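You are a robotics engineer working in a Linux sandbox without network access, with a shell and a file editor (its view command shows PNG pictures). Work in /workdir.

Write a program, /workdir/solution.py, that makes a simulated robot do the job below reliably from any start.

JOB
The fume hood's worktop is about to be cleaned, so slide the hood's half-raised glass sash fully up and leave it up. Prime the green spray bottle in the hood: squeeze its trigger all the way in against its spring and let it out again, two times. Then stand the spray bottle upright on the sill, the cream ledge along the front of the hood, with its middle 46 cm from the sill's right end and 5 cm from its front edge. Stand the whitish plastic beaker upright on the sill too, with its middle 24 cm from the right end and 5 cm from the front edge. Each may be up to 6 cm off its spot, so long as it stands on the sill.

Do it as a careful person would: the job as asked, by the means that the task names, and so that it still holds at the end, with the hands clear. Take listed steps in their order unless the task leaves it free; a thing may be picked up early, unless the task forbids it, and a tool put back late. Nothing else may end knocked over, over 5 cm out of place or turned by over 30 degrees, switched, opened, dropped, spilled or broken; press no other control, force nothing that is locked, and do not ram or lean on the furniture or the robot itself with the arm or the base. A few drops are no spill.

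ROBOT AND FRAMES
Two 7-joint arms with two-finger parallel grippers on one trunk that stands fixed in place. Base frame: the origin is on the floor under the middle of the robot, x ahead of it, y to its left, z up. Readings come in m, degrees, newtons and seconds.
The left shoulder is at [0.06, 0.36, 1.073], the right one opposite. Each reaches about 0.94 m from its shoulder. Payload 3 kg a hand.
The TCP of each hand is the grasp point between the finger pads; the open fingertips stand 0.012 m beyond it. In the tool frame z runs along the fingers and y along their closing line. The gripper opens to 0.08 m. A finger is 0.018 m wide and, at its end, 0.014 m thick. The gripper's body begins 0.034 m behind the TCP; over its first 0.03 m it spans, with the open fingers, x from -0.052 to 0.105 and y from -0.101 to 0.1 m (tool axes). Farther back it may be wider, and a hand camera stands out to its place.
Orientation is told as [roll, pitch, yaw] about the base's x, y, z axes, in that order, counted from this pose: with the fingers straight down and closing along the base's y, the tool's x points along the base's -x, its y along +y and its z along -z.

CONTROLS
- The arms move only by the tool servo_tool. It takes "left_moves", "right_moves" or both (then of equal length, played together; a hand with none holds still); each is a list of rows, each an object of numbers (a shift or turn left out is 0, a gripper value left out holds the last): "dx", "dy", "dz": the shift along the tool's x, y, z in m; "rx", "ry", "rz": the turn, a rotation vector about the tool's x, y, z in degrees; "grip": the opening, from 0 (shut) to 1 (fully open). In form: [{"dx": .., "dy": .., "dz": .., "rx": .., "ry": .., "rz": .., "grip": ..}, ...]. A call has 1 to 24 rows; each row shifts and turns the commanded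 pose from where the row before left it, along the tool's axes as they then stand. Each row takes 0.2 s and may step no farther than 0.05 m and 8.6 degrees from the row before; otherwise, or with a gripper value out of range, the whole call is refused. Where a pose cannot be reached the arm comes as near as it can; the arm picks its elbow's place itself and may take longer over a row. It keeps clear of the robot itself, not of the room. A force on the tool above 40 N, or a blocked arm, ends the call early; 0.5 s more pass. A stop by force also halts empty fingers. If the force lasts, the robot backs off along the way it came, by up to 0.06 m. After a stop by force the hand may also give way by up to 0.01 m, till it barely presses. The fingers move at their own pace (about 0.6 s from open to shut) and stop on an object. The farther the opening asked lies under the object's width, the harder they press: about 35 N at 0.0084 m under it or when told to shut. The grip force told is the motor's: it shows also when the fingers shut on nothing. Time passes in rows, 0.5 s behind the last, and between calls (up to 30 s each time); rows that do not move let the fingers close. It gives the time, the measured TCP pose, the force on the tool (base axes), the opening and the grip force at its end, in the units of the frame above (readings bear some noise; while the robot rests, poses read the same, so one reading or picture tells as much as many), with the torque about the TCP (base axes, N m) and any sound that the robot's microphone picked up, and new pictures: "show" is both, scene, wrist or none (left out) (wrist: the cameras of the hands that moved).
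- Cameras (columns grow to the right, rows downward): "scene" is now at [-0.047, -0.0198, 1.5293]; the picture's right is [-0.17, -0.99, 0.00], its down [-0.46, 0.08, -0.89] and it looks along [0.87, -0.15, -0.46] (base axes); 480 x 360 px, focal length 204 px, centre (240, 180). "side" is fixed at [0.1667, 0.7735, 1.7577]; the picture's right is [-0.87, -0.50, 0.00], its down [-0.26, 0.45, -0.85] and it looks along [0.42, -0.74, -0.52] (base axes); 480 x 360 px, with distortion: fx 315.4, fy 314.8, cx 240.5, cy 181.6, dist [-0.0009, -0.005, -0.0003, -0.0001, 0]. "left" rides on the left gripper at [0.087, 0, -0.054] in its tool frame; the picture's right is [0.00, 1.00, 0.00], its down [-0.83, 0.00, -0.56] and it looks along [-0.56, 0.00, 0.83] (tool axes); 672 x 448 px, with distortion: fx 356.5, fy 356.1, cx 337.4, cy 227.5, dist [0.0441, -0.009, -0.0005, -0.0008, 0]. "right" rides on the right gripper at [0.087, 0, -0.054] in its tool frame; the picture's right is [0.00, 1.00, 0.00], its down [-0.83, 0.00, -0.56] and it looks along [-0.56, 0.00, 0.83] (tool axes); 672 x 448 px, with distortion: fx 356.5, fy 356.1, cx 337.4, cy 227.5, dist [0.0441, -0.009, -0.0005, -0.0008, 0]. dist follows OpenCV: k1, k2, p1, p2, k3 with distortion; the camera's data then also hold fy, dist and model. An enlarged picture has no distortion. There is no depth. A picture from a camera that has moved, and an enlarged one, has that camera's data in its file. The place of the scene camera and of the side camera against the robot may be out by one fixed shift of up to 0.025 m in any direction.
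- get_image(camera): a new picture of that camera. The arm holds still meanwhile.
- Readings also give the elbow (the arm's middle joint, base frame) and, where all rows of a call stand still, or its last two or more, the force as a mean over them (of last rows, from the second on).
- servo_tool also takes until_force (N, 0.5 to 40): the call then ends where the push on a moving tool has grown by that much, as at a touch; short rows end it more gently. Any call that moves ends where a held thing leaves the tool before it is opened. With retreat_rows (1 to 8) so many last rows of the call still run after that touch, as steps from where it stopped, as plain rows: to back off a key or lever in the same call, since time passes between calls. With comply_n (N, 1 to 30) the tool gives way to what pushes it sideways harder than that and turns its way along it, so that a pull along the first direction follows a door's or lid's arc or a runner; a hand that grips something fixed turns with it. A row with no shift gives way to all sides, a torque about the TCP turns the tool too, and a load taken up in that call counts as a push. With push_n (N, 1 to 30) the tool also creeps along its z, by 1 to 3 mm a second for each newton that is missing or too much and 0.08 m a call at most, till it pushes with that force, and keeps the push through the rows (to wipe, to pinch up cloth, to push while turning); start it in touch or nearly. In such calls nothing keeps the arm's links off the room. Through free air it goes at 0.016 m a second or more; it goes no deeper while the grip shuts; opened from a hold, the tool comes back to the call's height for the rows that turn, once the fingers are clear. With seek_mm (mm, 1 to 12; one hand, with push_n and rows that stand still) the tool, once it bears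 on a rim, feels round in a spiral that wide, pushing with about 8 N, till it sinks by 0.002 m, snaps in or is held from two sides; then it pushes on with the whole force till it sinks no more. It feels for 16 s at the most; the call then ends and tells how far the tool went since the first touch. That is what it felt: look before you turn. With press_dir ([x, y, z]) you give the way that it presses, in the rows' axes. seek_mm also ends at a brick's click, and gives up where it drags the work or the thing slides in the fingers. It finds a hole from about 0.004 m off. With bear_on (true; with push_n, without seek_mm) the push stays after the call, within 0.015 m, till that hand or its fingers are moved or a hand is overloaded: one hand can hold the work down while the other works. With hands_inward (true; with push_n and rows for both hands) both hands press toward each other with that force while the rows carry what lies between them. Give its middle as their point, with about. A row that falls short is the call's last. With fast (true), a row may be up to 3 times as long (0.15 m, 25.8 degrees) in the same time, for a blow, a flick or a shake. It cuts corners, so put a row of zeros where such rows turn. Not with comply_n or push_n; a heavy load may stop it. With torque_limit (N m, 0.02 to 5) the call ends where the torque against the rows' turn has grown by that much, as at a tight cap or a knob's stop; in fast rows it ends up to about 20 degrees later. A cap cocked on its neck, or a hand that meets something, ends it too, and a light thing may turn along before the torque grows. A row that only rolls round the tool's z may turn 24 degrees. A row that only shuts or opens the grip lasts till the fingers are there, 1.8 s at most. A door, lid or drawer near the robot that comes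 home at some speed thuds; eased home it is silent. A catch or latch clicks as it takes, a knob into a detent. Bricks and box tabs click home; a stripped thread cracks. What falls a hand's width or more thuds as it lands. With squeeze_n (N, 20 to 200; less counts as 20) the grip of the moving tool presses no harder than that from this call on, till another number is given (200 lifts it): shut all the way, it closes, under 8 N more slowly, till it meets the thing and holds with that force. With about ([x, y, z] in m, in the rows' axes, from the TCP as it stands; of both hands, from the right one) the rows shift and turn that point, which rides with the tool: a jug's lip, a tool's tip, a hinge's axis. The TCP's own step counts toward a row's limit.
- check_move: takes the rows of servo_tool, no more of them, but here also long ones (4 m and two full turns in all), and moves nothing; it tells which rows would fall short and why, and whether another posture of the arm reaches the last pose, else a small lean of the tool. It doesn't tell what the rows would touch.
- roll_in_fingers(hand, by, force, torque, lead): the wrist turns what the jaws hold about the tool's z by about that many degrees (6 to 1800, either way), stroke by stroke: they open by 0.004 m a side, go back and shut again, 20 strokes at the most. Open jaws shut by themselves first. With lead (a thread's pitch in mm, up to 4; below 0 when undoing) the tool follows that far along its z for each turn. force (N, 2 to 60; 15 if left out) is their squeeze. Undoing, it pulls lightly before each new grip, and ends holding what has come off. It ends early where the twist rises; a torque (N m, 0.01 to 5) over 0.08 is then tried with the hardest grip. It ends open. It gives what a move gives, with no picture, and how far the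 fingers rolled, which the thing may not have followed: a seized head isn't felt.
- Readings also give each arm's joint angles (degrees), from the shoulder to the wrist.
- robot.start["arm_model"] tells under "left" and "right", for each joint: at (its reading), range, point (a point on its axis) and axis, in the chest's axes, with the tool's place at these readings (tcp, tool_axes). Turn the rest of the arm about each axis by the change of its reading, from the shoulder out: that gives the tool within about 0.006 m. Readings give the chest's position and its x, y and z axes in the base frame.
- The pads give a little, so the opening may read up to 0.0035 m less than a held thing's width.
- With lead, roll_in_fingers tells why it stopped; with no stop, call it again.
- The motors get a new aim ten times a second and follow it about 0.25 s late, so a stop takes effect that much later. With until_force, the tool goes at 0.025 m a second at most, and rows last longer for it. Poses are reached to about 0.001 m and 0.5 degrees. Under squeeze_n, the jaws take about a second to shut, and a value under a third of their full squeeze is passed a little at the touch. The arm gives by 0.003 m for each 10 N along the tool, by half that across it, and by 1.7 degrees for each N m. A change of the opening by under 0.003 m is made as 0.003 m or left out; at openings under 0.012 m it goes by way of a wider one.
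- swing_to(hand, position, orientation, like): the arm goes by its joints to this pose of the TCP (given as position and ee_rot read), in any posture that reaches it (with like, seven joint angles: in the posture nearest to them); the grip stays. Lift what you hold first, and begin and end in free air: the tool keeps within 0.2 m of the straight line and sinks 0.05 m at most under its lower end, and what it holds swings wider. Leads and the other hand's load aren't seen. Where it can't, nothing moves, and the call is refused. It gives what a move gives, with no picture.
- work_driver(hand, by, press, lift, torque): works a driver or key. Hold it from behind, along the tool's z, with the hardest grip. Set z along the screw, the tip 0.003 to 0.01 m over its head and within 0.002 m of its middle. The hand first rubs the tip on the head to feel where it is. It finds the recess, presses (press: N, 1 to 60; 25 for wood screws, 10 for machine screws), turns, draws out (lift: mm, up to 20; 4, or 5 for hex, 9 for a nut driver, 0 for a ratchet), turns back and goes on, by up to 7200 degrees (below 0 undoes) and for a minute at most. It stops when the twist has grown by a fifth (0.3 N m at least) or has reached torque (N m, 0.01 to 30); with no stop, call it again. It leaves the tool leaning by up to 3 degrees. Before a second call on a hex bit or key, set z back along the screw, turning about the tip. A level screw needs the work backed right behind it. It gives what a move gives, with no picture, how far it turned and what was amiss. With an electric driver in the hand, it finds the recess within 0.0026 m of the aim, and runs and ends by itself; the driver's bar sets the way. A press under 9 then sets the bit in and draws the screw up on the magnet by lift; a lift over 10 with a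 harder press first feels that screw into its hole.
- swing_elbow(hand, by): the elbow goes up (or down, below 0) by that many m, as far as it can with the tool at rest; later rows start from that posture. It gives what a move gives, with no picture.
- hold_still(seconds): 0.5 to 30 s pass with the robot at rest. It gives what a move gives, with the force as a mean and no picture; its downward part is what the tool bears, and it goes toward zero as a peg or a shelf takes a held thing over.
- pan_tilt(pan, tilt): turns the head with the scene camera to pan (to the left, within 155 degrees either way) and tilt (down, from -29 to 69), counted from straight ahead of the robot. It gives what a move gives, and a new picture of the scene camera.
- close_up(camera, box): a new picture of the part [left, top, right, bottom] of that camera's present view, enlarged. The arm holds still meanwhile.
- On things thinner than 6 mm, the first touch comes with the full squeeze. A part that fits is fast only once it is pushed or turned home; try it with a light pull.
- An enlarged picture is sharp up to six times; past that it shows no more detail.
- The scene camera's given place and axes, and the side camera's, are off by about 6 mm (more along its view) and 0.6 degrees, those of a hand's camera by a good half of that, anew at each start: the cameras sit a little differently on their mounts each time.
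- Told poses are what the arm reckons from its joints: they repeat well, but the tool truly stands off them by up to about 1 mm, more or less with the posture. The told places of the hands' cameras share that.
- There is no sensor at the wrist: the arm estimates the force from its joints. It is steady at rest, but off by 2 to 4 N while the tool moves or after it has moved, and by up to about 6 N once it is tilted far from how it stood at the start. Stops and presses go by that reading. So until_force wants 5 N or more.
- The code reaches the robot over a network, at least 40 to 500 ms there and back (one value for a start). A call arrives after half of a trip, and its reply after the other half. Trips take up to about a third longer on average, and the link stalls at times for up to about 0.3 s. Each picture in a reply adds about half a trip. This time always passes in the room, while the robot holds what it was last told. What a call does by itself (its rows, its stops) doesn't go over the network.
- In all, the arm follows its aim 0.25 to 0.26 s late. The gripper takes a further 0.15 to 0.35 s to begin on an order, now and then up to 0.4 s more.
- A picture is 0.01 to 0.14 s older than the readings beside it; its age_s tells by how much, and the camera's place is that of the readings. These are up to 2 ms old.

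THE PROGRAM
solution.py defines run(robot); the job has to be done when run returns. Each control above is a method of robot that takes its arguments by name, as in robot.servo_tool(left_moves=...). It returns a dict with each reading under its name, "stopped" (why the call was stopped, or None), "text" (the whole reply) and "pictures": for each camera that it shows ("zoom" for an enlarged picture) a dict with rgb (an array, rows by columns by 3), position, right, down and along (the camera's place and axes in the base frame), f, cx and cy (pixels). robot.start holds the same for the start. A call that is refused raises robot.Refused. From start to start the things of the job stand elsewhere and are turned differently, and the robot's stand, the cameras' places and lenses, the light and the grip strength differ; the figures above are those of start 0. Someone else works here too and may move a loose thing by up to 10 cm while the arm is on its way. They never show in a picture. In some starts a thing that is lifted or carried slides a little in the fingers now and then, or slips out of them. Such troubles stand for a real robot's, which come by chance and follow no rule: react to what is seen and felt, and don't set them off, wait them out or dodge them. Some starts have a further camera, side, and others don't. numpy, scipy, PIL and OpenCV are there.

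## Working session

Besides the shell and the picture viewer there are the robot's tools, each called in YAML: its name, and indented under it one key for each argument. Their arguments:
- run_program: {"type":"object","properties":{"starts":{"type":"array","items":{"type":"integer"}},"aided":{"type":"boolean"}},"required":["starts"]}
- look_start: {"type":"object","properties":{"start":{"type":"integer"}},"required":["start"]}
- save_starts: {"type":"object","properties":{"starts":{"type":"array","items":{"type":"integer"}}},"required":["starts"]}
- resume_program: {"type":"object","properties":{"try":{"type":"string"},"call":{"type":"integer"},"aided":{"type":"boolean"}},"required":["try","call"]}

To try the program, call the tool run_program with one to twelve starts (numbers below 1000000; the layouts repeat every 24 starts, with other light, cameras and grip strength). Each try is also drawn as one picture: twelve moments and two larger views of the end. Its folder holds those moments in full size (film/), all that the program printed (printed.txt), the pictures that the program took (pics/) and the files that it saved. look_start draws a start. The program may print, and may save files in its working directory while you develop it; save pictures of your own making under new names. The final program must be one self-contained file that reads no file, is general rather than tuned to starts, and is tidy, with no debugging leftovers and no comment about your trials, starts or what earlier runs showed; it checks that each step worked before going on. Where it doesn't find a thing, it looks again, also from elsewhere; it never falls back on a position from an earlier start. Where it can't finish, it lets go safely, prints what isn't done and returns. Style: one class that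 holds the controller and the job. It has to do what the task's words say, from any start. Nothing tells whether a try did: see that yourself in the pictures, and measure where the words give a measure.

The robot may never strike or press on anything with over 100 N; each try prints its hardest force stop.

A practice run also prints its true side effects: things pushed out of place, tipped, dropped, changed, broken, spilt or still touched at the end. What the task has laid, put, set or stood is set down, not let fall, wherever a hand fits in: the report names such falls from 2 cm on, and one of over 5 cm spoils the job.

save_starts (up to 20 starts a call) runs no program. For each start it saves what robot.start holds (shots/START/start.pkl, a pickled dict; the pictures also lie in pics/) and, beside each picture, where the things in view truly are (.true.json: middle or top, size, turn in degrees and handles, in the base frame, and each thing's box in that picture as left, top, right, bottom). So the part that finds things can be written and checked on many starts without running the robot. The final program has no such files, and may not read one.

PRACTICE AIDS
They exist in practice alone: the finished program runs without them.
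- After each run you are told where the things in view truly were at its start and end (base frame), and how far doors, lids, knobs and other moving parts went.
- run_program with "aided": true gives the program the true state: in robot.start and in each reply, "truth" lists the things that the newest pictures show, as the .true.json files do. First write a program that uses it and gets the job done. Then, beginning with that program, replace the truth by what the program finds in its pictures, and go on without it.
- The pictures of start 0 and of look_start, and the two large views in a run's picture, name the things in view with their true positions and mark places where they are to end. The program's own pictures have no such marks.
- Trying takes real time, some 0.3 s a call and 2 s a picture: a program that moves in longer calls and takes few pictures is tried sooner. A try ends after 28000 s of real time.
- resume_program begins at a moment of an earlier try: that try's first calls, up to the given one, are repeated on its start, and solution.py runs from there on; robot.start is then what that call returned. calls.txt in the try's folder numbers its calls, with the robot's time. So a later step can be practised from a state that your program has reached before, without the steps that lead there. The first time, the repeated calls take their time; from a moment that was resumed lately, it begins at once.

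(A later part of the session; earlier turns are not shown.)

run_program:
  starts: [1009,1034,1059,1084,1109,1135,1161,1188,1213,1240,1265,1294]

```text
start 1009: the program ran to its end; ended at 186 s after 104 calls; force stops 0; side effects: none; picture: runs/024_start1009/film.png
truly, at the start (base frame, m): hood sash middle [0.759, 0.15, 1.601], slid to 0.24 (shut 0.0, open 0.4); bench cleaner bottle middle [0.87, -0.23, 1.009], turned -26.0 degrees; bench cleaner bottle trigger middle [0.843, -0.217, 1.077], turned to -0.0 degrees (shut 0.0, open 20.0); hood sill top [0.764, 0.05, 0.918], turned -90.0 degrees; plastic beaker middle [0.834, -0.042, 0.945], turned -90.0 degrees
truly, at the end (base frame, m): hood sash middle [0.759, 0.15, 1.801], slid to 0.44 (shut 0.0, open 0.4); bench cleaner bottle middle [0.754, 0.11, 1.03], turned -85.0 degrees; bench cleaner bottle trigger middle [0.752, 0.14, 1.098], turned to -0.0 degrees (shut 0.0, open 20.0); hood sill top [0.764, 0.05, 0.918], turned -90.0 degrees; plastic beaker middle [0.755, -0.118, 0.965], turned -99.0 degrees; water feed hose middle [0.885, 0.086, 0.997]; mantle cord middle [0.767, -0.118, 0.85]; pink sill note middle [0.748, 0.271, 0.917], turned -90.0 degrees; steel cannula middle [0.756, 0.325, 0.923], turned -83.0 degrees
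truly, parts that move: hood sash slides from 0 (shut) to 400 (open) mm: 240 at the start, 240 to 440 on the way, 440 at the end; bench cleaner bottle trigger turns from 0 (shut) to 20 (open) degrees: -0 at the start, -0 to 20 on the way, -0 at the end; nitrogen knob turns from 0 (shut) to 180 (open) degrees: 0 at the start, 0 to 0 on the way, 0 at the end; hood light switch turns from -8 (shut) to 8 (open) degrees: 8 at the start, 8 to 8 on the way, 8 at the end; hood fan switch turns from -8 (shut) to 8 (open) degrees: 8 at the start, 8 to 8 on the way, 8 at the end; mantle socket switch turns from -8 (shut) to 8 (open) degrees: 2.6 at the start, -9.8 to 8.7 on the way, 1.5 at the end; side clamp screw turns from 0 (shut) to 180 (open) degrees: 0 at the start, 0 to 0 on the way, 0 at the end; desiccator stopcock turns from 0 (shut) to 90 (open) degrees: 0 at the start, 0 to 0 on the way, 0 at the end
The job is done.

start 1034: the program ran to its end; ended at 191 s after 92 calls; force stops 0; side effects: none; picture: runs/024_start1034/film.png
truly, at the start (base frame, m): hood sash middle [0.759, 0.15, 1.601], slid to 0.24 (shut 0.0, open 0.4); bench cleaner bottle middle [0.872, -0.234, 1.009], turned 163.0 degrees; hood sill top [0.764, 0.05, 0.918], turned -90.0 degrees; plastic beaker middle [0.834, -0.042, 0.945], turned -90.0 degrees
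truly, at the end (base frame, m): hood sash middle [0.759, 0.15, 1.801], slid to 0.44 (shut 0.0, open 0.4); bench cleaner bottle middle [0.751, 0.115, 1.03], turned -91.0 degrees; bench cleaner bottle trigger middle [0.751, 0.145, 1.098], turned to -0.0 degrees (shut 0.0, open 20.0); hood sill top [0.764, 0.05, 0.918], turned -90.0 degrees; plastic beaker middle [0.757, -0.12, 0.965], turned -91.0 degrees; water feed hose middle [0.885, 0.086, 0.997]; mantle cord middle [0.767, -0.118, 0.85]; pink sill note middle [0.748, 0.271, 0.917], turned -90.0 degrees; steel cannula middle [0.756, 0.325, 0.923], turned -83.0 degrees
truly, parts that move: hood sash slides from 0 (shut) to 400 (open) mm: 240 at the start, 240 to 440 on the way, 440 at the end; nitrogen knob turns from 0 (shut) to 180 (open) degrees: 0 at the start, 0 to 0 on the way, 0 at the end; hood light switch turns from -8 (shut) to 8 (open) degrees: 8 at the start, 8 to 8 on the way, 8 at the end; hood fan switch turns from -8 (shut) to 8 (open) degrees: 8 at the start, 8 to 8 on the way, 8 at the end; mantle socket switch turns from -8 (shut) to 8 (open) degrees: 1.9 at the start, -14 to 13.7 on the way, 1.9 at the end; bench cleaner bottle trigger turns from 0 (shut) to 20 (open) degrees: -0 at the start, -0 to 20 on the way, -0 at the end; side clamp screw turns from 0 (shut) to 180 (open) degrees: 0 at the start, 0 to 0 on the way, 0 at the end; side clamp slides from -143 (shut) to 352 (open) mm: -0 at the start, -0 to -0 on the way, -0 at the end
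The job is done.

start 1059: the program ran to its end; ended at 240 s after 106 calls; force stops 0; side effects: none; picture: runs/024_start1059/film.png
truly, at the start (base frame, m): hood sash middle [0.709, 0.25, 1.601], slid to 0.24 (shut 0.0, open 0.4); bench cleaner bottle middle [0.792, -0.132, 1.009], turned -18.0 degrees; bench cleaner bottle trigger middle [0.763, -0.123, 1.077], turned to -0.0 degrees (shut 0.0, open 20.0); hood sill top [0.714, 0.15, 0.918], turned -90.0 degrees; plastic beaker middle [0.784, 0.058, 0.945], turned -90.0 degrees; hood light switch middle [0.641, -0.323, 1.403], turned to 8.0 degrees (shut -8.0, open 8.0); hood fan switch middle [0.641, -0.347, 1.403], turned to 8.0 degrees (shut -8.0, open 8.0); pink sash note middle [0.705, 0.278, 1.364], turned -90.0 degrees
truly, at the end (base frame, m): hood sash middle [0.709, 0.25, 1.801], slid to 0.44 (shut 0.0, open 0.4); bench cleaner bottle middle [0.703, 0.214, 1.03], turned -94.0 degrees; bench cleaner bottle trigger middle [0.705, 0.245, 1.098], turned to -0.0 degrees (shut 0.0, open 20.0); hood sill top [0.714, 0.15, 0.918], turned -90.0 degrees; plastic beaker middle [0.705, -0.016, 0.965], turned -89.0 degrees; water feed hose middle [0.835, 0.186, 0.997]; pink sill note middle [0.698, 0.371, 0.917], turned -90.0 degrees; mantle cord middle [0.717, -0.018, 0.85]; steel cannula middle [0.706, 0.425, 0.923], turned -83.0 degrees
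truly, parts that move: hood sash slides from 0 (shut) to 400 (open) mm: 240 at the start, 240 to 440 on the way, 440 at the end; bench cleaner bottle trigger turns from 0 (shut) to 20 (open) degrees: -0 at the start, -0 to 20 on the way, -0 at the end; hood light switch turns from -8 (shut) to 8 (open) degrees: 8 at the start, 8 to 8 on the way, 8 at the end; hood fan switch turns from -8 (shut) to 8 (open) degrees: 8 at the start, 8 to 8 on the way, 8 at the end; nitrogen knob turns from 0 (shut) to 180 (open) degrees: 0 at the start, 0 to 0 on the way, 0 at the end; mantle socket switch turns from -8 (shut) to 8 (open) degrees: 3.2 at the start, -9.9 to 11 on the way, 0.9 at the end; side clamp screw turns from 0 (shut) to 180 (open) degrees: 0 at the start, 0 to 0 on the way, 0 at the end; desiccator stopcock turns from 0 (shut) to 90 (open) degrees: 0 at the start, 0 to 0 on the way, 0 at the end
The job is done.

start 1084: the program ran to its end; ended at 147 s after 77 calls; force stops 0; side effects: none; picture: runs/024_start1084/film.png
truly, at the start (base frame, m): hood sash middle [0.709, 0.15, 1.601], slid to 0.24 (shut 0.0, open 0.4); bench cleaner bottle middle [0.803, -0.23, 1.009], turned 6.0 degrees; bench cleaner bottle trigger middle [0.772, -0.233, 1.077], turned to -0.0 degrees (shut 0.0, open 20.0); hood sill top [0.714, 0.05, 0.918], turned -90.0 degrees; plastic beaker middle [0.784, -0.042, 0.945], turned -90.0 degrees; pink sash note middle [0.705, 0.178, 1.364], turned -90.0 degrees; hood light switch middle [0.641, -0.423, 1.403], turned to 8.0 degrees (shut -8.0, open 8.0)
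truly, at the end (base frame, m): hood sash middle [0.709, 0.15, 1.801], slid to 0.44 (shut 0.0, open 0.4); bench cleaner bottle middle [0.698, 0.088, 1.03], turned 74.0 degrees; bench cleaner bottle trigger middle [0.69, 0.058, 1.098], turned to -0.0 degrees (shut 0.0, open 20.0); hood sill top [0.714, 0.05, 0.918], turned -90.0 degrees; plastic beaker middle [0.704, -0.116, 0.965], turned -100.0 degrees; water feed hose middle [0.835, 0.086, 0.997]; mantle cord middle [0.717, -0.118, 0.85]; pink sill note middle [0.698, 0.271, 0.917], turned -90.0 degrees; steel cannula middle [0.706, 0.325, 0.923], turned -83.0 degrees
truly, parts that move: hood sash slides from 0 (shut) to 400 (open) mm: 240 at the start, 240 to 440 on the way, 440 at the end; bench cleaner bottle trigger turns from 0 (shut) to 20 (open) degrees: -0 at the start, -0 to 20 on the way, -0 at the end; hood light switch turns from -8 (shut) to 8 (open) degrees: 8 at the start, 8 to 8 on the way, 8 at the end; nitrogen knob turns from 0 (shut) to 180 (open) degrees: 0 at the start, 0 to 0 on the way, 0 at the end; hood fan switch turns from -8 (shut) to 8 (open) degrees: 8 at the start, 8 to 8 on the way, 8 at the end; mantle socket switch turns from -8 (shut) to 8 (open) degrees: 1.7 at the start, -8.5 to 12.3 on the way, -2 at the end; side clamp screw turns from 0 (shut) to 180 (open) degrees: 0 at the start, 0 to 0 on the way, 0 at the end; side clamp slides from -143 (shut) to 352 (open) mm: -0 at the start, -0 to -0 on the way, -0 at the end
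The job is done.

start 1109: the program ran to its end; ended at 169 s after 93 calls; force stops 0; side effects: none; picture: runs/024_start1109/film.png
truly, at the start (base frame, m): hood sash middle [0.609, 0.35, 1.601], slid to 0.24 (shut 0.0, open 0.4); bench cleaner bottle middle [0.713, -0.075, 1.008], turned 176.0 degrees; bench cleaner bottle trigger middle [0.744, -0.082, 1.076], turned to -0.0 degrees (shut 0.0, open 20.0); hood sill top [0.614, 0.25, 0.918], turned -90.0 degrees; plastic beaker middle [0.684, 0.158, 0.945], turned -90.0 degrees; hood light switch middle [0.541, -0.223, 1.403], turned to 8.0 degrees (shut -8.0, open 8.0); hood fan switch middle [0.541, -0.247, 1.403], turned to 8.0 degrees (shut -8.0, open 8.0); nitrogen knob middle [0.515, -0.228, 1.177], turned to 0.0 degrees (shut 0.0, open 180.0); pink sash note middle [0.605, 0.378, 1.364], turned -90.0 degrees
truly, at the end (base frame, m): hood sash middle [0.609, 0.35, 1.801], slid to 0.44 (shut 0.0, open 0.4); bench cleaner bottle middle [0.599, 0.309, 1.03], turned -87.0 degrees; bench cleaner bottle trigger middle [0.598, 0.34, 1.098], turned to -0.0 degrees (shut 0.0, open 20.0); hood sill top [0.614, 0.25, 0.918], turned -90.0 degrees; plastic beaker middle [0.602, 0.083, 0.965], turned -88.0 degrees; pink sash note middle [0.605, 0.378, 1.564], turned -90.0 degrees; water feed hose middle [0.735, 0.286, 0.997]; mantle cord middle [0.617, 0.082, 0.85]; pink sill note middle [0.598, 0.471, 0.917], turned -90.0 degrees; steel cannula middle [0.606, 0.525, 0.923], turned -83.0 degrees
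truly, parts that move: hood sash slides from 0 (shut) to 400 (open) mm: 240 at the start, 240 to 440 on the way, 440 at the end; bench cleaner bottle trigger turns from 0 (shut) to 20 (open) degrees: -0 at the start, -0 to 20 on the way, -0 at the end; hood light switch turns from -8 (shut) to 8 (open) degrees: 8 at the start, 8 to 8 on the way, 8 at the end; hood fan switch turns from -8 (shut) to 8 (open) degrees: 8 at the start, 8 to 8 on the way, 8 at the end; nitrogen knob turns from 0 (shut) to 180 (open) degrees: 0 at the start, 0 to 0 on the way, 0 at the end; mantle socket switch turns from -8 (shut) to 8 (open) degrees: -7.8 at the start, -9.7 to 11.9 on the way, -4.9 at the end; side clamp screw turns from 0 (shut) to 180 (open) degrees: 0 at the start, 0 to 0 on the way, 0 at the end; desiccator stopcock turns from 0 (shut) to 90 (open) degrees: 0 at the start, 0 to 0 on the way, 0 at the end
The job is done.

start 1135: the program ran to its end; ended at 194 s after 109 calls; force stops 0; side effects: none; picture: runs/024_start1135/film.png
truly, at the start (base frame, m): hood sash middle [0.759, 0.2, 1.601], slid to 0.24 (shut 0.0, open 0.4); bench cleaner bottle middle [0.888, -0.196, 1.009], turned 146.0 degrees; bench cleaner bottle trigger middle [0.913, -0.213, 1.077], turned to -0.0 degrees (shut 0.0, open 20.0); hood sill top [0.764, 0.1, 0.918], turned -90.0 degrees; plastic beaker middle [0.834, 0.008, 0.945], turned -90.0 degrees
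truly, at the end (base frame, m): hood sash middle [0.759, 0.2, 1.801], slid to 0.44 (shut 0.0, open 0.4); bench cleaner bottle middle [0.753, 0.146, 1.03], turned 85.0 degrees; bench cleaner bottle trigger middle [0.751, 0.116, 1.098], turned to -0.0 degrees (shut 0.0, open 20.0); hood sill top [0.764, 0.1, 0.918], turned -90.0 degrees; plastic beaker middle [0.755, -0.068, 0.965], turned -89.0 degrees; water feed hose middle [0.885, 0.136, 0.997]; pink sill note middle [0.748, 0.321, 0.917], turned -90.0 degrees; mantle cord middle [0.767, -0.068, 0.85]; steel cannula middle [0.756, 0.375, 0.923], turned -83.0 degrees
truly, parts that move: hood sash slides from 0 (shut) to 400 (open) mm: 240 at the start, 240 to 440 on the way, 440 at the end; bench cleaner bottle trigger turns from 0 (shut) to 20 (open) degrees: -0 at the start, -0 to 20 on the way, -0 at the end; nitrogen knob turns from 0 (shut) to 180 (open) degrees: 0 at the start, 0 to 0 on the way, 0 at the end; hood light switch turns from -8 (shut) to 8 (open) degrees: 8 at the start, 8 to 8 on the way, 8 at the end; hood fan switch turns from -8 (shut) to 8 (open) degrees: 8 at the start, 8 to 8 on the way, 8 at the end; mantle socket switch turns from -8 (shut) to 8 (open) degrees: 2.1 at the start, -9.2 to 9.2 on the way, 4.8 at the end; side clamp screw turns from 0 (shut) to 180 (open) degrees: 0 at the start, 0 to 0 on the way, 0 at the end; desiccator stopcock turns from 0 (shut) to 90 (open) degrees: 0 at the start, 0 to 0 on the way, 0 at the end
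The job is done.

start 1161: the program ran to its end; ended at 134 s after 78 calls; force stops 0; side effects: none; picture: runs/024_start1161/film.png
truly, at the start (base frame, m): hood sash middle [0.71, 0.15, 1.601], slid to 0.24 (shut 0.0, open 0.4); bench cleaner bottle middle [0.841, -0.246, 1.009], turned -165.0 degrees; bench cleaner bottle trigger middle [0.871, -0.238, 1.077], turned to -0.0 degrees (shut 0.0, open 20.0); hood sill top [0.714, 0.05, 0.918], turned -90.0 degrees; plastic beaker middle [0.784, -0.042, 0.945], turned -90.0 degrees; pink sash note middle [0.705, 0.177, 1.364], turned -90.0 degrees; hood light switch middle [0.641, -0.423, 1.403], turned to 8.0 degrees (shut -8.0, open 8.0)
truly, at the end (base frame, m): hood sash middle [0.71, 0.15, 1.801], slid to 0.44 (shut 0.0, open 0.4); bench cleaner bottle middle [0.706, 0.107, 1.03], turned -108.0 degrees; bench cleaner bottle trigger middle [0.715, 0.136, 1.098], turned to -0.0 degrees (shut 0.0, open 20.0); hood sill top [0.714, 0.05, 0.918], turned -90.0 degrees; plastic beaker middle [0.703, -0.124, 0.965], turned -99.0 degrees; water feed hose middle [0.835, 0.086, 0.997]; mantle cord middle [0.717, -0.118, 0.85]; pink sill note middle [0.698, 0.271, 0.917], turned -90.0 degrees; steel cannula middle [0.706, 0.325, 0.923], turned -84.0 degrees
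truly, parts that move: hood sash slides from 0 (shut) to 400 (open) mm: 240 at the start, 240 to 440 on the way, 440 at the end; bench cleaner bottle trigger turns from 0 (shut) to 20 (open) degrees: -0 at the start, -0 to 20 on the way, -0 at the end; hood light switch turns from -8 (shut) to 8 (open) degrees: 8 at the start, 8 to 8 on the way, 8 at the end; nitrogen knob turns from 0 (shut) to 180 (open) degrees: 0 at the start, 0 to 0 on the way, 0 at the end; hood fan switch turns from -8 (shut) to 8 (open) degrees: 8 at the start, 8 to 8 on the way, 8 at the end; mantle socket switch turns from -8 (shut) to 8 (open) degrees: 6.1 at the start, -10.1 to 12 on the way, 5.5 at the end; side clamp screw turns from 0 (shut) to 180 (open) degrees: 0 at the start, 0 to 0 on the way, 0 at the end; side clamp slides from -143 (shut) to 352 (open) mm: -0 at the start, -0 to -0 on the way, -0 at the end
The job is done.

start 1188: the program ran to its end; ended at 184 s after 105 calls; force stops 0; side effects: none; picture: runs/024_start1188/film.png
truly, at the start (base frame, m): hood sash middle [0.709, 0.2, 1.601], slid to 0.24 (shut 0.0, open 0.4); bench cleaner bottle middle [0.806, -0.188, 1.009], turned -37.0 degrees; bench cleaner bottle trigger middle [0.782, -0.17, 1.077], turned to -0.0 degrees (shut 0.0, open 20.0); hood sill top [0.714, 0.1, 0.918], turned -90.0 degrees; plastic beaker middle [0.784, 0.008, 0.945], turned -90.0 degrees; hood light switch middle [0.641, -0.373, 1.403], turned to 8.0 degrees (shut -8.0, open 8.0); pink sash note middle [0.705, 0.228, 1.364], turned -90.0 degrees; hood fan switch middle [0.641, -0.397, 1.403], turned to 8.0 degrees (shut -8.0, open 8.0)
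truly, at the end (base frame, m): hood sash middle [0.709, 0.2, 1.801], slid to 0.44 (shut 0.0, open 0.4); bench cleaner bottle middle [0.708, 0.157, 1.03], turned -88.0 degrees; bench cleaner bottle trigger middle [0.707, 0.188, 1.098], turned to -0.0 degrees (shut 0.0, open 20.0); hood sill top [0.714, 0.1, 0.918], turned -90.0 degrees; plastic beaker middle [0.705, -0.074, 0.965], turned -89.0 degrees; water feed hose middle [0.835, 0.136, 0.997]; mantle cord middle [0.717, -0.068, 0.85]; pink sill note middle [0.698, 0.321, 0.917], turned -90.0 degrees; steel cannula middle [0.706, 0.375, 0.923], turned -83.0 degrees
truly, parts that move: hood sash slides from 0 (shut) to 400 (open) mm: 240 at the start, 240 to 440 on the way, 440 at the end; bench cleaner bottle trigger turns from 0 (shut) to 20 (open) degrees: -0 at the start, -0 to 20 on the way, -0 at the end; hood light switch turns from -8 (shut) to 8 (open) degrees: 8 at the start, 8 to 8 on the way, 8 at the end; hood fan switch turns from -8 (shut) to 8 (open) degrees: 8 at the start, 8 to 8 on the way, 8 at the end; nitrogen knob turns from 0 (shut) to 180 (open) degrees: 0 at the start, 0 to 0 on the way, 0 at the end; mantle socket switch turns from -8 (shut) to 8 (open) degrees: 6.3 at the start, -13 to 9.8 on the way, -3.9 at the end; side clamp screw turns from 0 (shut) to 180 (open) degrees: 0 at the start, 0 to 0 on the way, 0 at the end; desiccator stopcock turns from 0 (shut) to 90 (open) degrees: 0 at the start, 0 to 0 on the way, 0 at the end
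The job is done.

start 1213: the program ran to its end; ended at 160 s after 79 calls; force stops 0; side effects: none; picture: runs/024_start1213/film.png
truly, at the start (base frame, m): hood sash middle [0.809, 0.2, 1.601], slid to 0.24 (shut 0.0, open 0.4); bench cleaner bottle middle [0.9, -0.199, 1.009], turned -156.0 degrees; bench cleaner bottle trigger middle [0.928, -0.186, 1.077], turned to -0.0 degrees (shut 0.0, open 20.0); hood sill top [0.814, 0.1, 0.918], turned -90.0 degrees; plastic beaker middle [0.884, 0.008, 0.945], turned -90.0 degrees
truly, at the end (base frame, m): hood sash middle [0.809, 0.2, 1.801], slid to 0.44 (shut 0.0, open 0.4); bench cleaner bottle middle [0.804, 0.162, 1.03], turned -90.0 degrees; bench cleaner bottle trigger middle [0.804, 0.192, 1.098], turned to -0.0 degrees (shut 0.0, open 20.0); hood sill top [0.814, 0.1, 0.918], turned -90.0 degrees; plastic beaker middle [0.805, -0.07, 0.965], turned -89.0 degrees; water feed hose middle [0.935, 0.136, 0.997]; mantle cord middle [0.817, -0.068, 0.85]; pink sill note middle [0.798, 0.321, 0.917], turned -90.0 degrees; steel cannula middle [0.806, 0.375, 0.923], turned -83.0 degrees
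truly, parts that move: hood sash slides from 0 (shut) to 400 (open) mm: 240 at the start, 240 to 440 on the way, 440 at the end; bench cleaner bottle trigger turns from 0 (shut) to 20 (open) degrees: -0 at the start, -0 to 20 on the way, -0 at the end; hood light switch turns from -8 (shut) to 8 (open) degrees: 8 at the start, 8 to 8 on the way, 8 at the end; nitrogen knob turns from 0 (shut) to 180 (open) degrees: 0 at the start, 0 to 0 on the way, 0 at the end; hood fan switch turns from -8 (shut) to 8 (open) degrees: 8 at the start, 8 to 8 on the way, 8 at the end; mantle socket switch turns from -8 (shut) to 8 (open) degrees: -4.3 at the start, -9.1 to 10.7 on the way, 1.8 at the end; side clamp screw turns from 0 (shut) to 180 (open) degrees: 0 at the start, 0 to 0 on the way, 0 at the end; desiccator stopcock turns from 0 (shut) to 90 (open) degrees: 0 at the start, 0 to 0 on the way, 0 at the end
The job is done.

start 1240: the program ran to its end; ended at 151 s after 80 calls; force stops 0; side effects: none; picture: runs/024_start1240/film.png
truly, at the start (base frame, m): hood sash middle [0.759, 0.2, 1.601], slid to 0.24 (shut 0.0, open 0.4); bench cleaner bottle middle [0.879, -0.194, 1.009], turned -89.0 degrees; bench cleaner bottle trigger middle [0.879, -0.163, 1.077], turned to -0.0 degrees (shut 0.0, open 20.0); hood sill top [0.764, 0.1, 0.918], turned -90.0 degrees; plastic beaker middle [0.834, 0.008, 0.945], turned -90.0 degrees
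truly, at the end (base frame, m): hood sash middle [0.759, 0.2, 1.801], slid to 0.44 (shut 0.0, open 0.4); bench cleaner bottle middle [0.752, 0.161, 1.03], turned -95.0 degrees; bench cleaner bottle trigger middle [0.755, 0.191, 1.098], turned to -0.0 degrees (shut 0.0, open 20.0); hood sill top [0.764, 0.1, 0.918], turned -90.0 degrees; plastic beaker middle [0.751, -0.073, 0.965], turned -88.0 degrees; water feed hose middle [0.885, 0.136, 0.997]; mantle cord middle [0.767, -0.068, 0.85]; pink sill note middle [0.748, 0.321, 0.917], turned -90.0 degrees; steel cannula middle [0.756, 0.375, 0.923], turned -83.0 degrees
truly, parts that move: hood sash slides from 0 (shut) to 400 (open) mm: 240 at the start, 240 to 440 on the way, 440 at the end; bench cleaner bottle trigger turns from 0 (shut) to 20 (open) degrees: -0 at the start, -0 to 20 on the way, -0 at the end; nitrogen knob turns from 0 (shut) to 180 (open) degrees: 0 at the start, 0 to 0 on the way, 0 at the end; hood light switch turns from -8 (shut) to 8 (open) degrees: 8 at the start, 8 to 8 on the way, 8 at the end; hood fan switch turns from -8 (shut) to 8 (open) degrees: 8 at the start, 8 to 8 on the way, 8 at the end; mantle socket switch turns from -8 (shut) to 8 (open) degrees: -2.1 at the start, -10.6 to 9.6 on the way, -4.1 at the end; side clamp screw turns from 0 (shut) to 180 (open) degrees: 0 at the start, 0 to 0 on the way, 0 at the end; desiccator stopcock turns from 0 (shut) to 90 (open) degrees: 0 at the start, 0 to 0 on the way, 0 at the end
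The job is done.

start 1265: the program ran to its end; ended at 156 s after 94 calls; force stops 0; side effects: none; picture: runs/024_start1265/film.png
truly, at the start (base frame, m): hood sash middle [0.81, 0.25, 1.601], slid to 0.24 (shut 0.0, open 0.4); bench cleaner bottle middle [0.921, -0.145, 1.009], turned 17.0 degrees; bench cleaner bottle trigger middle [0.892, -0.154, 1.077], turned to -0.0 degrees (shut 0.0, open 20.0); hood sill top [0.814, 0.15, 0.918], turned -90.0 degrees; plastic beaker middle [0.884, 0.058, 0.945], turned -90.0 degrees
truly, at the end (base frame, m): hood sash middle [0.81, 0.25, 1.801], slid to 0.44 (shut 0.0, open 0.4); bench cleaner bottle middle [0.808, 0.187, 1.03], turned 89.0 degrees; bench cleaner bottle trigger middle [0.808, 0.157, 1.098], turned to -0.0 degrees (shut 0.0, open 20.0); hood sill top [0.814, 0.15, 0.918], turned -90.0 degrees; plastic beaker middle [0.805, -0.017, 0.965], turned -89.0 degrees; water feed hose middle [0.935, 0.186, 0.997]; mantle cord middle [0.817, -0.018, 0.85]; pink sill note middle [0.798, 0.371, 0.917], turned -90.0 degrees; steel cannula middle [0.806, 0.425, 0.923], turned -84.0 degrees
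truly, parts that move: hood sash slides from 0 (shut) to 400 (open) mm: 240 at the start, 240 to 440 on the way, 440 at the end; bench cleaner bottle trigger turns from 0 (shut) to 20 (open) degrees: -0 at the start, -0 to 20 on the way, -0 at the end; nitrogen knob turns from 0 (shut) to 180 (open) degrees: 0 at the start, 0 to 0 on the way, 0 at the end; hood light switch turns from -8 (shut) to 8 (open) degrees: 8 at the start, 8 to 8 on the way, 8 at the end; hood fan switch turns from -8 (shut) to 8 (open) degrees: 8 at the start, 8 to 8 on the way, 8 at the end; mantle socket switch turns from -8 (shut) to 8 (open) degrees: -2.3 at the start, -13.8 to 11.9 on the way, 6.3 at the end; side clamp screw turns from 0 (shut) to 180 (open) degrees: 0 at the start, 0 to 0 on the way, 0 at the end; desiccator stopcock turns from 0 (shut) to 90 (open) degrees: 0 at the start, 0 to 0 on the way, 0 at the end
The job is done.

start 1294: the program ran to its end; ended at 162 s after 94 calls; force stops 0; side effects: none; picture: runs/024_start1294/film.png
truly, at the start (base frame, m): hood sash middle [0.678, -0.396, 1.601], slid to 0.24 (shut 0.0, open 0.4); bench cleaner bottle middle [0.479, -0.772, 1.009], turned 128.0 degrees; bench cleaner bottle trigger middle [0.498, -0.796, 1.077], turned to -0.0 degrees (shut 0.0, open 20.0); hood sill top [0.611, -0.47, 0.918], turned -135.0 degrees; plastic beaker middle [0.596, -0.584, 0.945], turned -135.0 degrees; hood light switch middle [0.225, -0.752, 1.403], turned to 8.0 degrees (shut -8.0, open 8.0)
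truly, at the end (base frame, m): hood sash middle [0.678, -0.396, 1.801], slid to 0.44 (shut 0.0, open 0.4); bench cleaner bottle middle [0.644, -0.422, 1.03], turned -133.0 degrees; bench cleaner bottle trigger middle [0.665, -0.4, 1.098], turned to -0.0 degrees (shut 0.0, open 20.0); hood sill top [0.611, -0.47, 0.918], turned -135.0 degrees; plastic beaker middle [0.488, -0.583, 0.965], turned -140.0 degrees; water feed hose middle [0.722, -0.529, 0.997]; mantle cord middle [0.494, -0.59, 0.85]; pink sill note middle [0.756, -0.302, 0.917], turned -135.0 degrees; steel cannula middle [0.8, -0.269, 0.923], turned -128.0 degrees
truly, parts that move: hood sash slides from 0 (shut) to 400 (open) mm: 240 at the start, 240 to 440 on the way, 440 at the end; bench cleaner bottle trigger turns from 0 (shut) to 20 (open) degrees: -0 at the start, -0 to 20 on the way, -0 at the end; hood light switch turns from -8 (shut) to 8 (open) degrees: 8 at the start, 8 to 8 on the way, 8 at the end; nitrogen knob turns from 0 (shut) to 180 (open) degrees: 0 at the start, 0 to 0 on the way, 0 at the end; hood fan switch turns from -8 (shut) to 8 (open) degrees: 8 at the start, 8 to 8 on the way, 8 at the end; mantle socket switch turns from -8 (shut) to 8 (open) degrees: 5.1 at the start, -13.7 to 8.6 on the way, 0.4 at the end; side clamp screw turns from 0 (shut) to 180 (open) degrees: 0 at the start, 0 to 0 on the way, 0 at the end; desiccator stopcock turns from 0 (shut) to 90 (open) degrees: 0 at the start, 0 to 0 on the way, 0 at the end
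The job is done.
```

```bash
cd /workdir && cmp solution.py runs/024_start1009/solution.py && cat runs/024_*/printed.txt | sort | uniq -c && python3 - <<'E'
import glob,numpy as np
from PIL import Image,ImageDraw
ds=sorted(glob.glob('runs/024_*')); M=Image.new('RGB',(4*448,3*299))
for i,d in enumerate(ds):
    im=Image.open(sorted(glob.glob(d+'/pics/*_right.png'))[-1]).convert('RGB').resize((448,299)); ImageDraw.Draw(im).text((4,4),d[-4:],fill='yellow')
    M.paste(im,(i%4*448,i//4*299))
M.save('tmp/ends_024.png')
# true end places from the run's report: sill top, its turn, bottle, beaker
T={1009:(.764,.05,0,.754,.11,.755,-.118),1034:(.764,.05,0,.751,.115,.757,-.12),1059:(.714,.15,0,.703,.214,.705,-.016),1084:(.714,.05,0,.698,.088,.704,-.116),
1109:(.614,.25,0,.599,.309,.602,.083),1135:(.764,.1,0,.753,.146,.755,-.068),1161:(.714,.05,0,.706,.107,.703,-.124),1188:(.714,.1,0,.708,.157,.705,-.074),
1213:(.814,.1,0,.804,.162,.805,-.07),1240:(.764,.1,0,.752,.161,.751,-.073),1265:(.814,.15,0,.808,.187,.805,-.017),1294:(.611,-.47,-45,.644,-.422,.488,-.583)}
for n,(x,y,a,*p) in T.items():
    a=np.radians(a); R=np.array([[np.cos(a),-np.sin(a)],[np.sin(a),np.cos(a)]]); q=(np.reshape(p,(2,2))-(x,y))@R+(.059,.41)
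    print(n,'off spot (cm): bottle %.1f beaker %.1f'%tuple(100*np.linalg.norm(q-[(.05,.46),(.05,.24)],axis=1)))
E
```

```text
     12 The job is done.
1009 off spot (cm): bottle 1.0 beaker 0.2
1034 off spot (cm): bottle 1.6 beaker 0.2
1059 off spot (cm): bottle 1.4 beaker 0.4
1084 off spot (cm): bottle 1.4 beaker 0.4
1109 off spot (cm): bottle 1.1 beaker 0.4
1135 off spot (cm): bottle 0.4 beaker 0.2
1161 off spot (cm): bottle 0.7 beaker 0.4
1188 off spot (cm): bottle 0.8 beaker 0.4
1213 off spot (cm): bottle 1.2 beaker 0.0
1240 off spot (cm): bottle 1.1 beaker 0.5
1265 off spot (cm): bottle 1.3 beaker 0.3
1294 off spot (cm): bottle 0.7 beaker 0.4
```

View /workdir/tmp/ends_024.png

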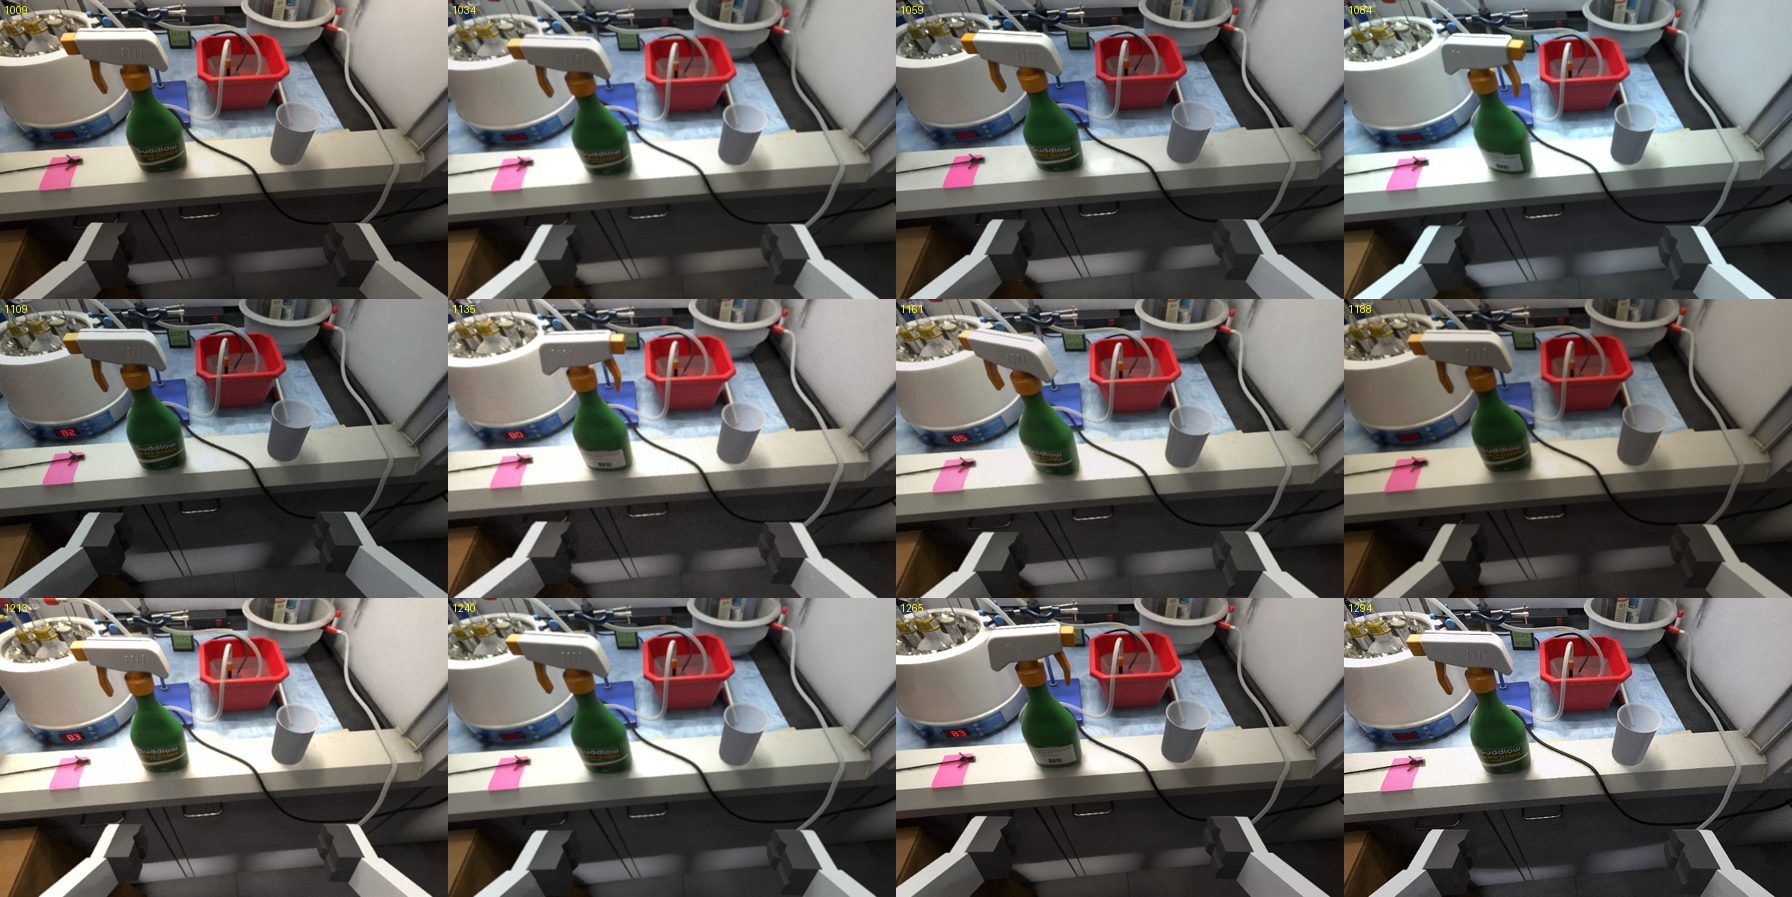

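View /workdir/runs/024_start1084/film.png

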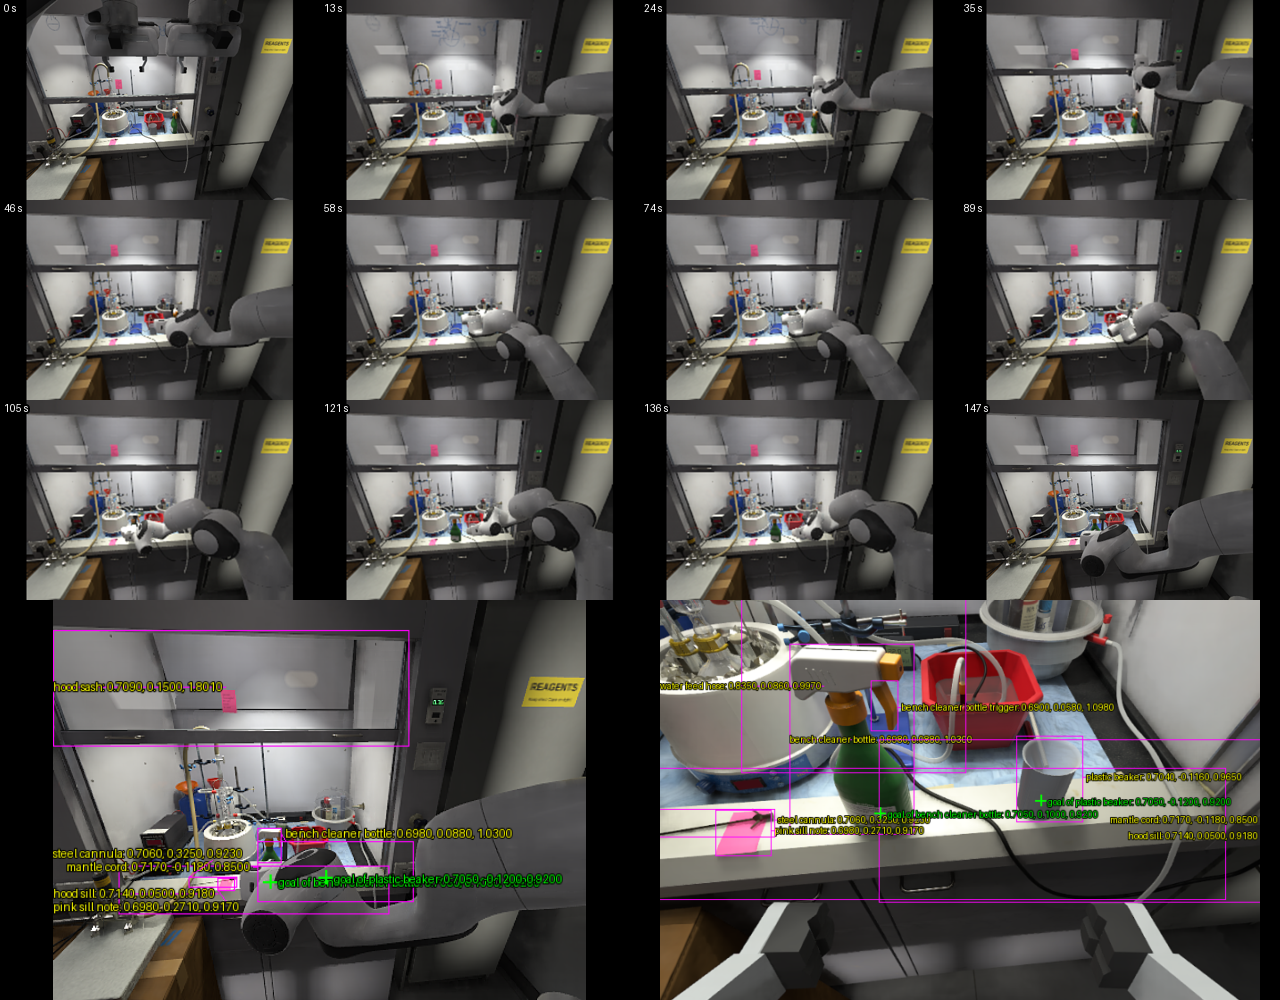

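```bash
cd /workdir && cmp solution.py final_024.py && echo identical && python3 -m py_compile solution.py && echo compiles && wc -l solution.py && grep -nE "open\(|pickle|truth|imwrite|\.save\(|np\.load" solution.py; grep -nE "^class |^def " solution.py
```

```text
identical
compiles
1132 solution.py
105:def wrap(angle):
109:def turned(axis, angle):
113:def pose(position, axes):
119:def apply(frame, points):
123:def aimed(position, heading, pitch, roll=0):
128:def backed(tool, distance):
135:def lookout(kind, hold):
143:def shifted(tool, shift):
147:def raised(tool, height):
151:def heading_of(frame):
155:def lean_of(frame):
159:def gap_between(a, b):
165:def placed_balls(frame, name):
172:def prepared(shot):
182:def project(picture, points):
191:def smoothed(picture, layer, blur):
198:def sample(picture, layer, points):
204:def combinations(*choices):
209:def grid(xs, ys, zs):
213:def climb(score, start, step, halvings):
228:def contrast(picture, layer, points, across):
233:def along_edges(edges, count):
239:def seen_from(picture, camera):
243:def fill(canvas, pixels, value):
249:def mount(shift=0.0):
254:def find_camera_shift(picture, width):
272:def hide_fingers(picture, shift, width):
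278:def search_sill(picture):
305:def edge_score(pictures, edges, reach):
318:def fit_sill(pictures, doubt):
332:def search_rail(pictures):
344:def fit_handle(picture, height):
358:def bottle_colours(picture):
370:def ring(z, half_length, half_width, count=20):
378:def standing(floor, x, y, heading, lean_x=0.0, lean_y=0.0):
384:def standing_places(step):
390:def bottle_match(picture):
415:def settle_bottle(match, floor, start, steps, trials):
423:def find_bottle(picture, guess=None, least=0.48):
450:def beaker_score(picture, reach):
481:def find_beaker(picture):
489:class HoodJob:
1131:def run(robot):
```

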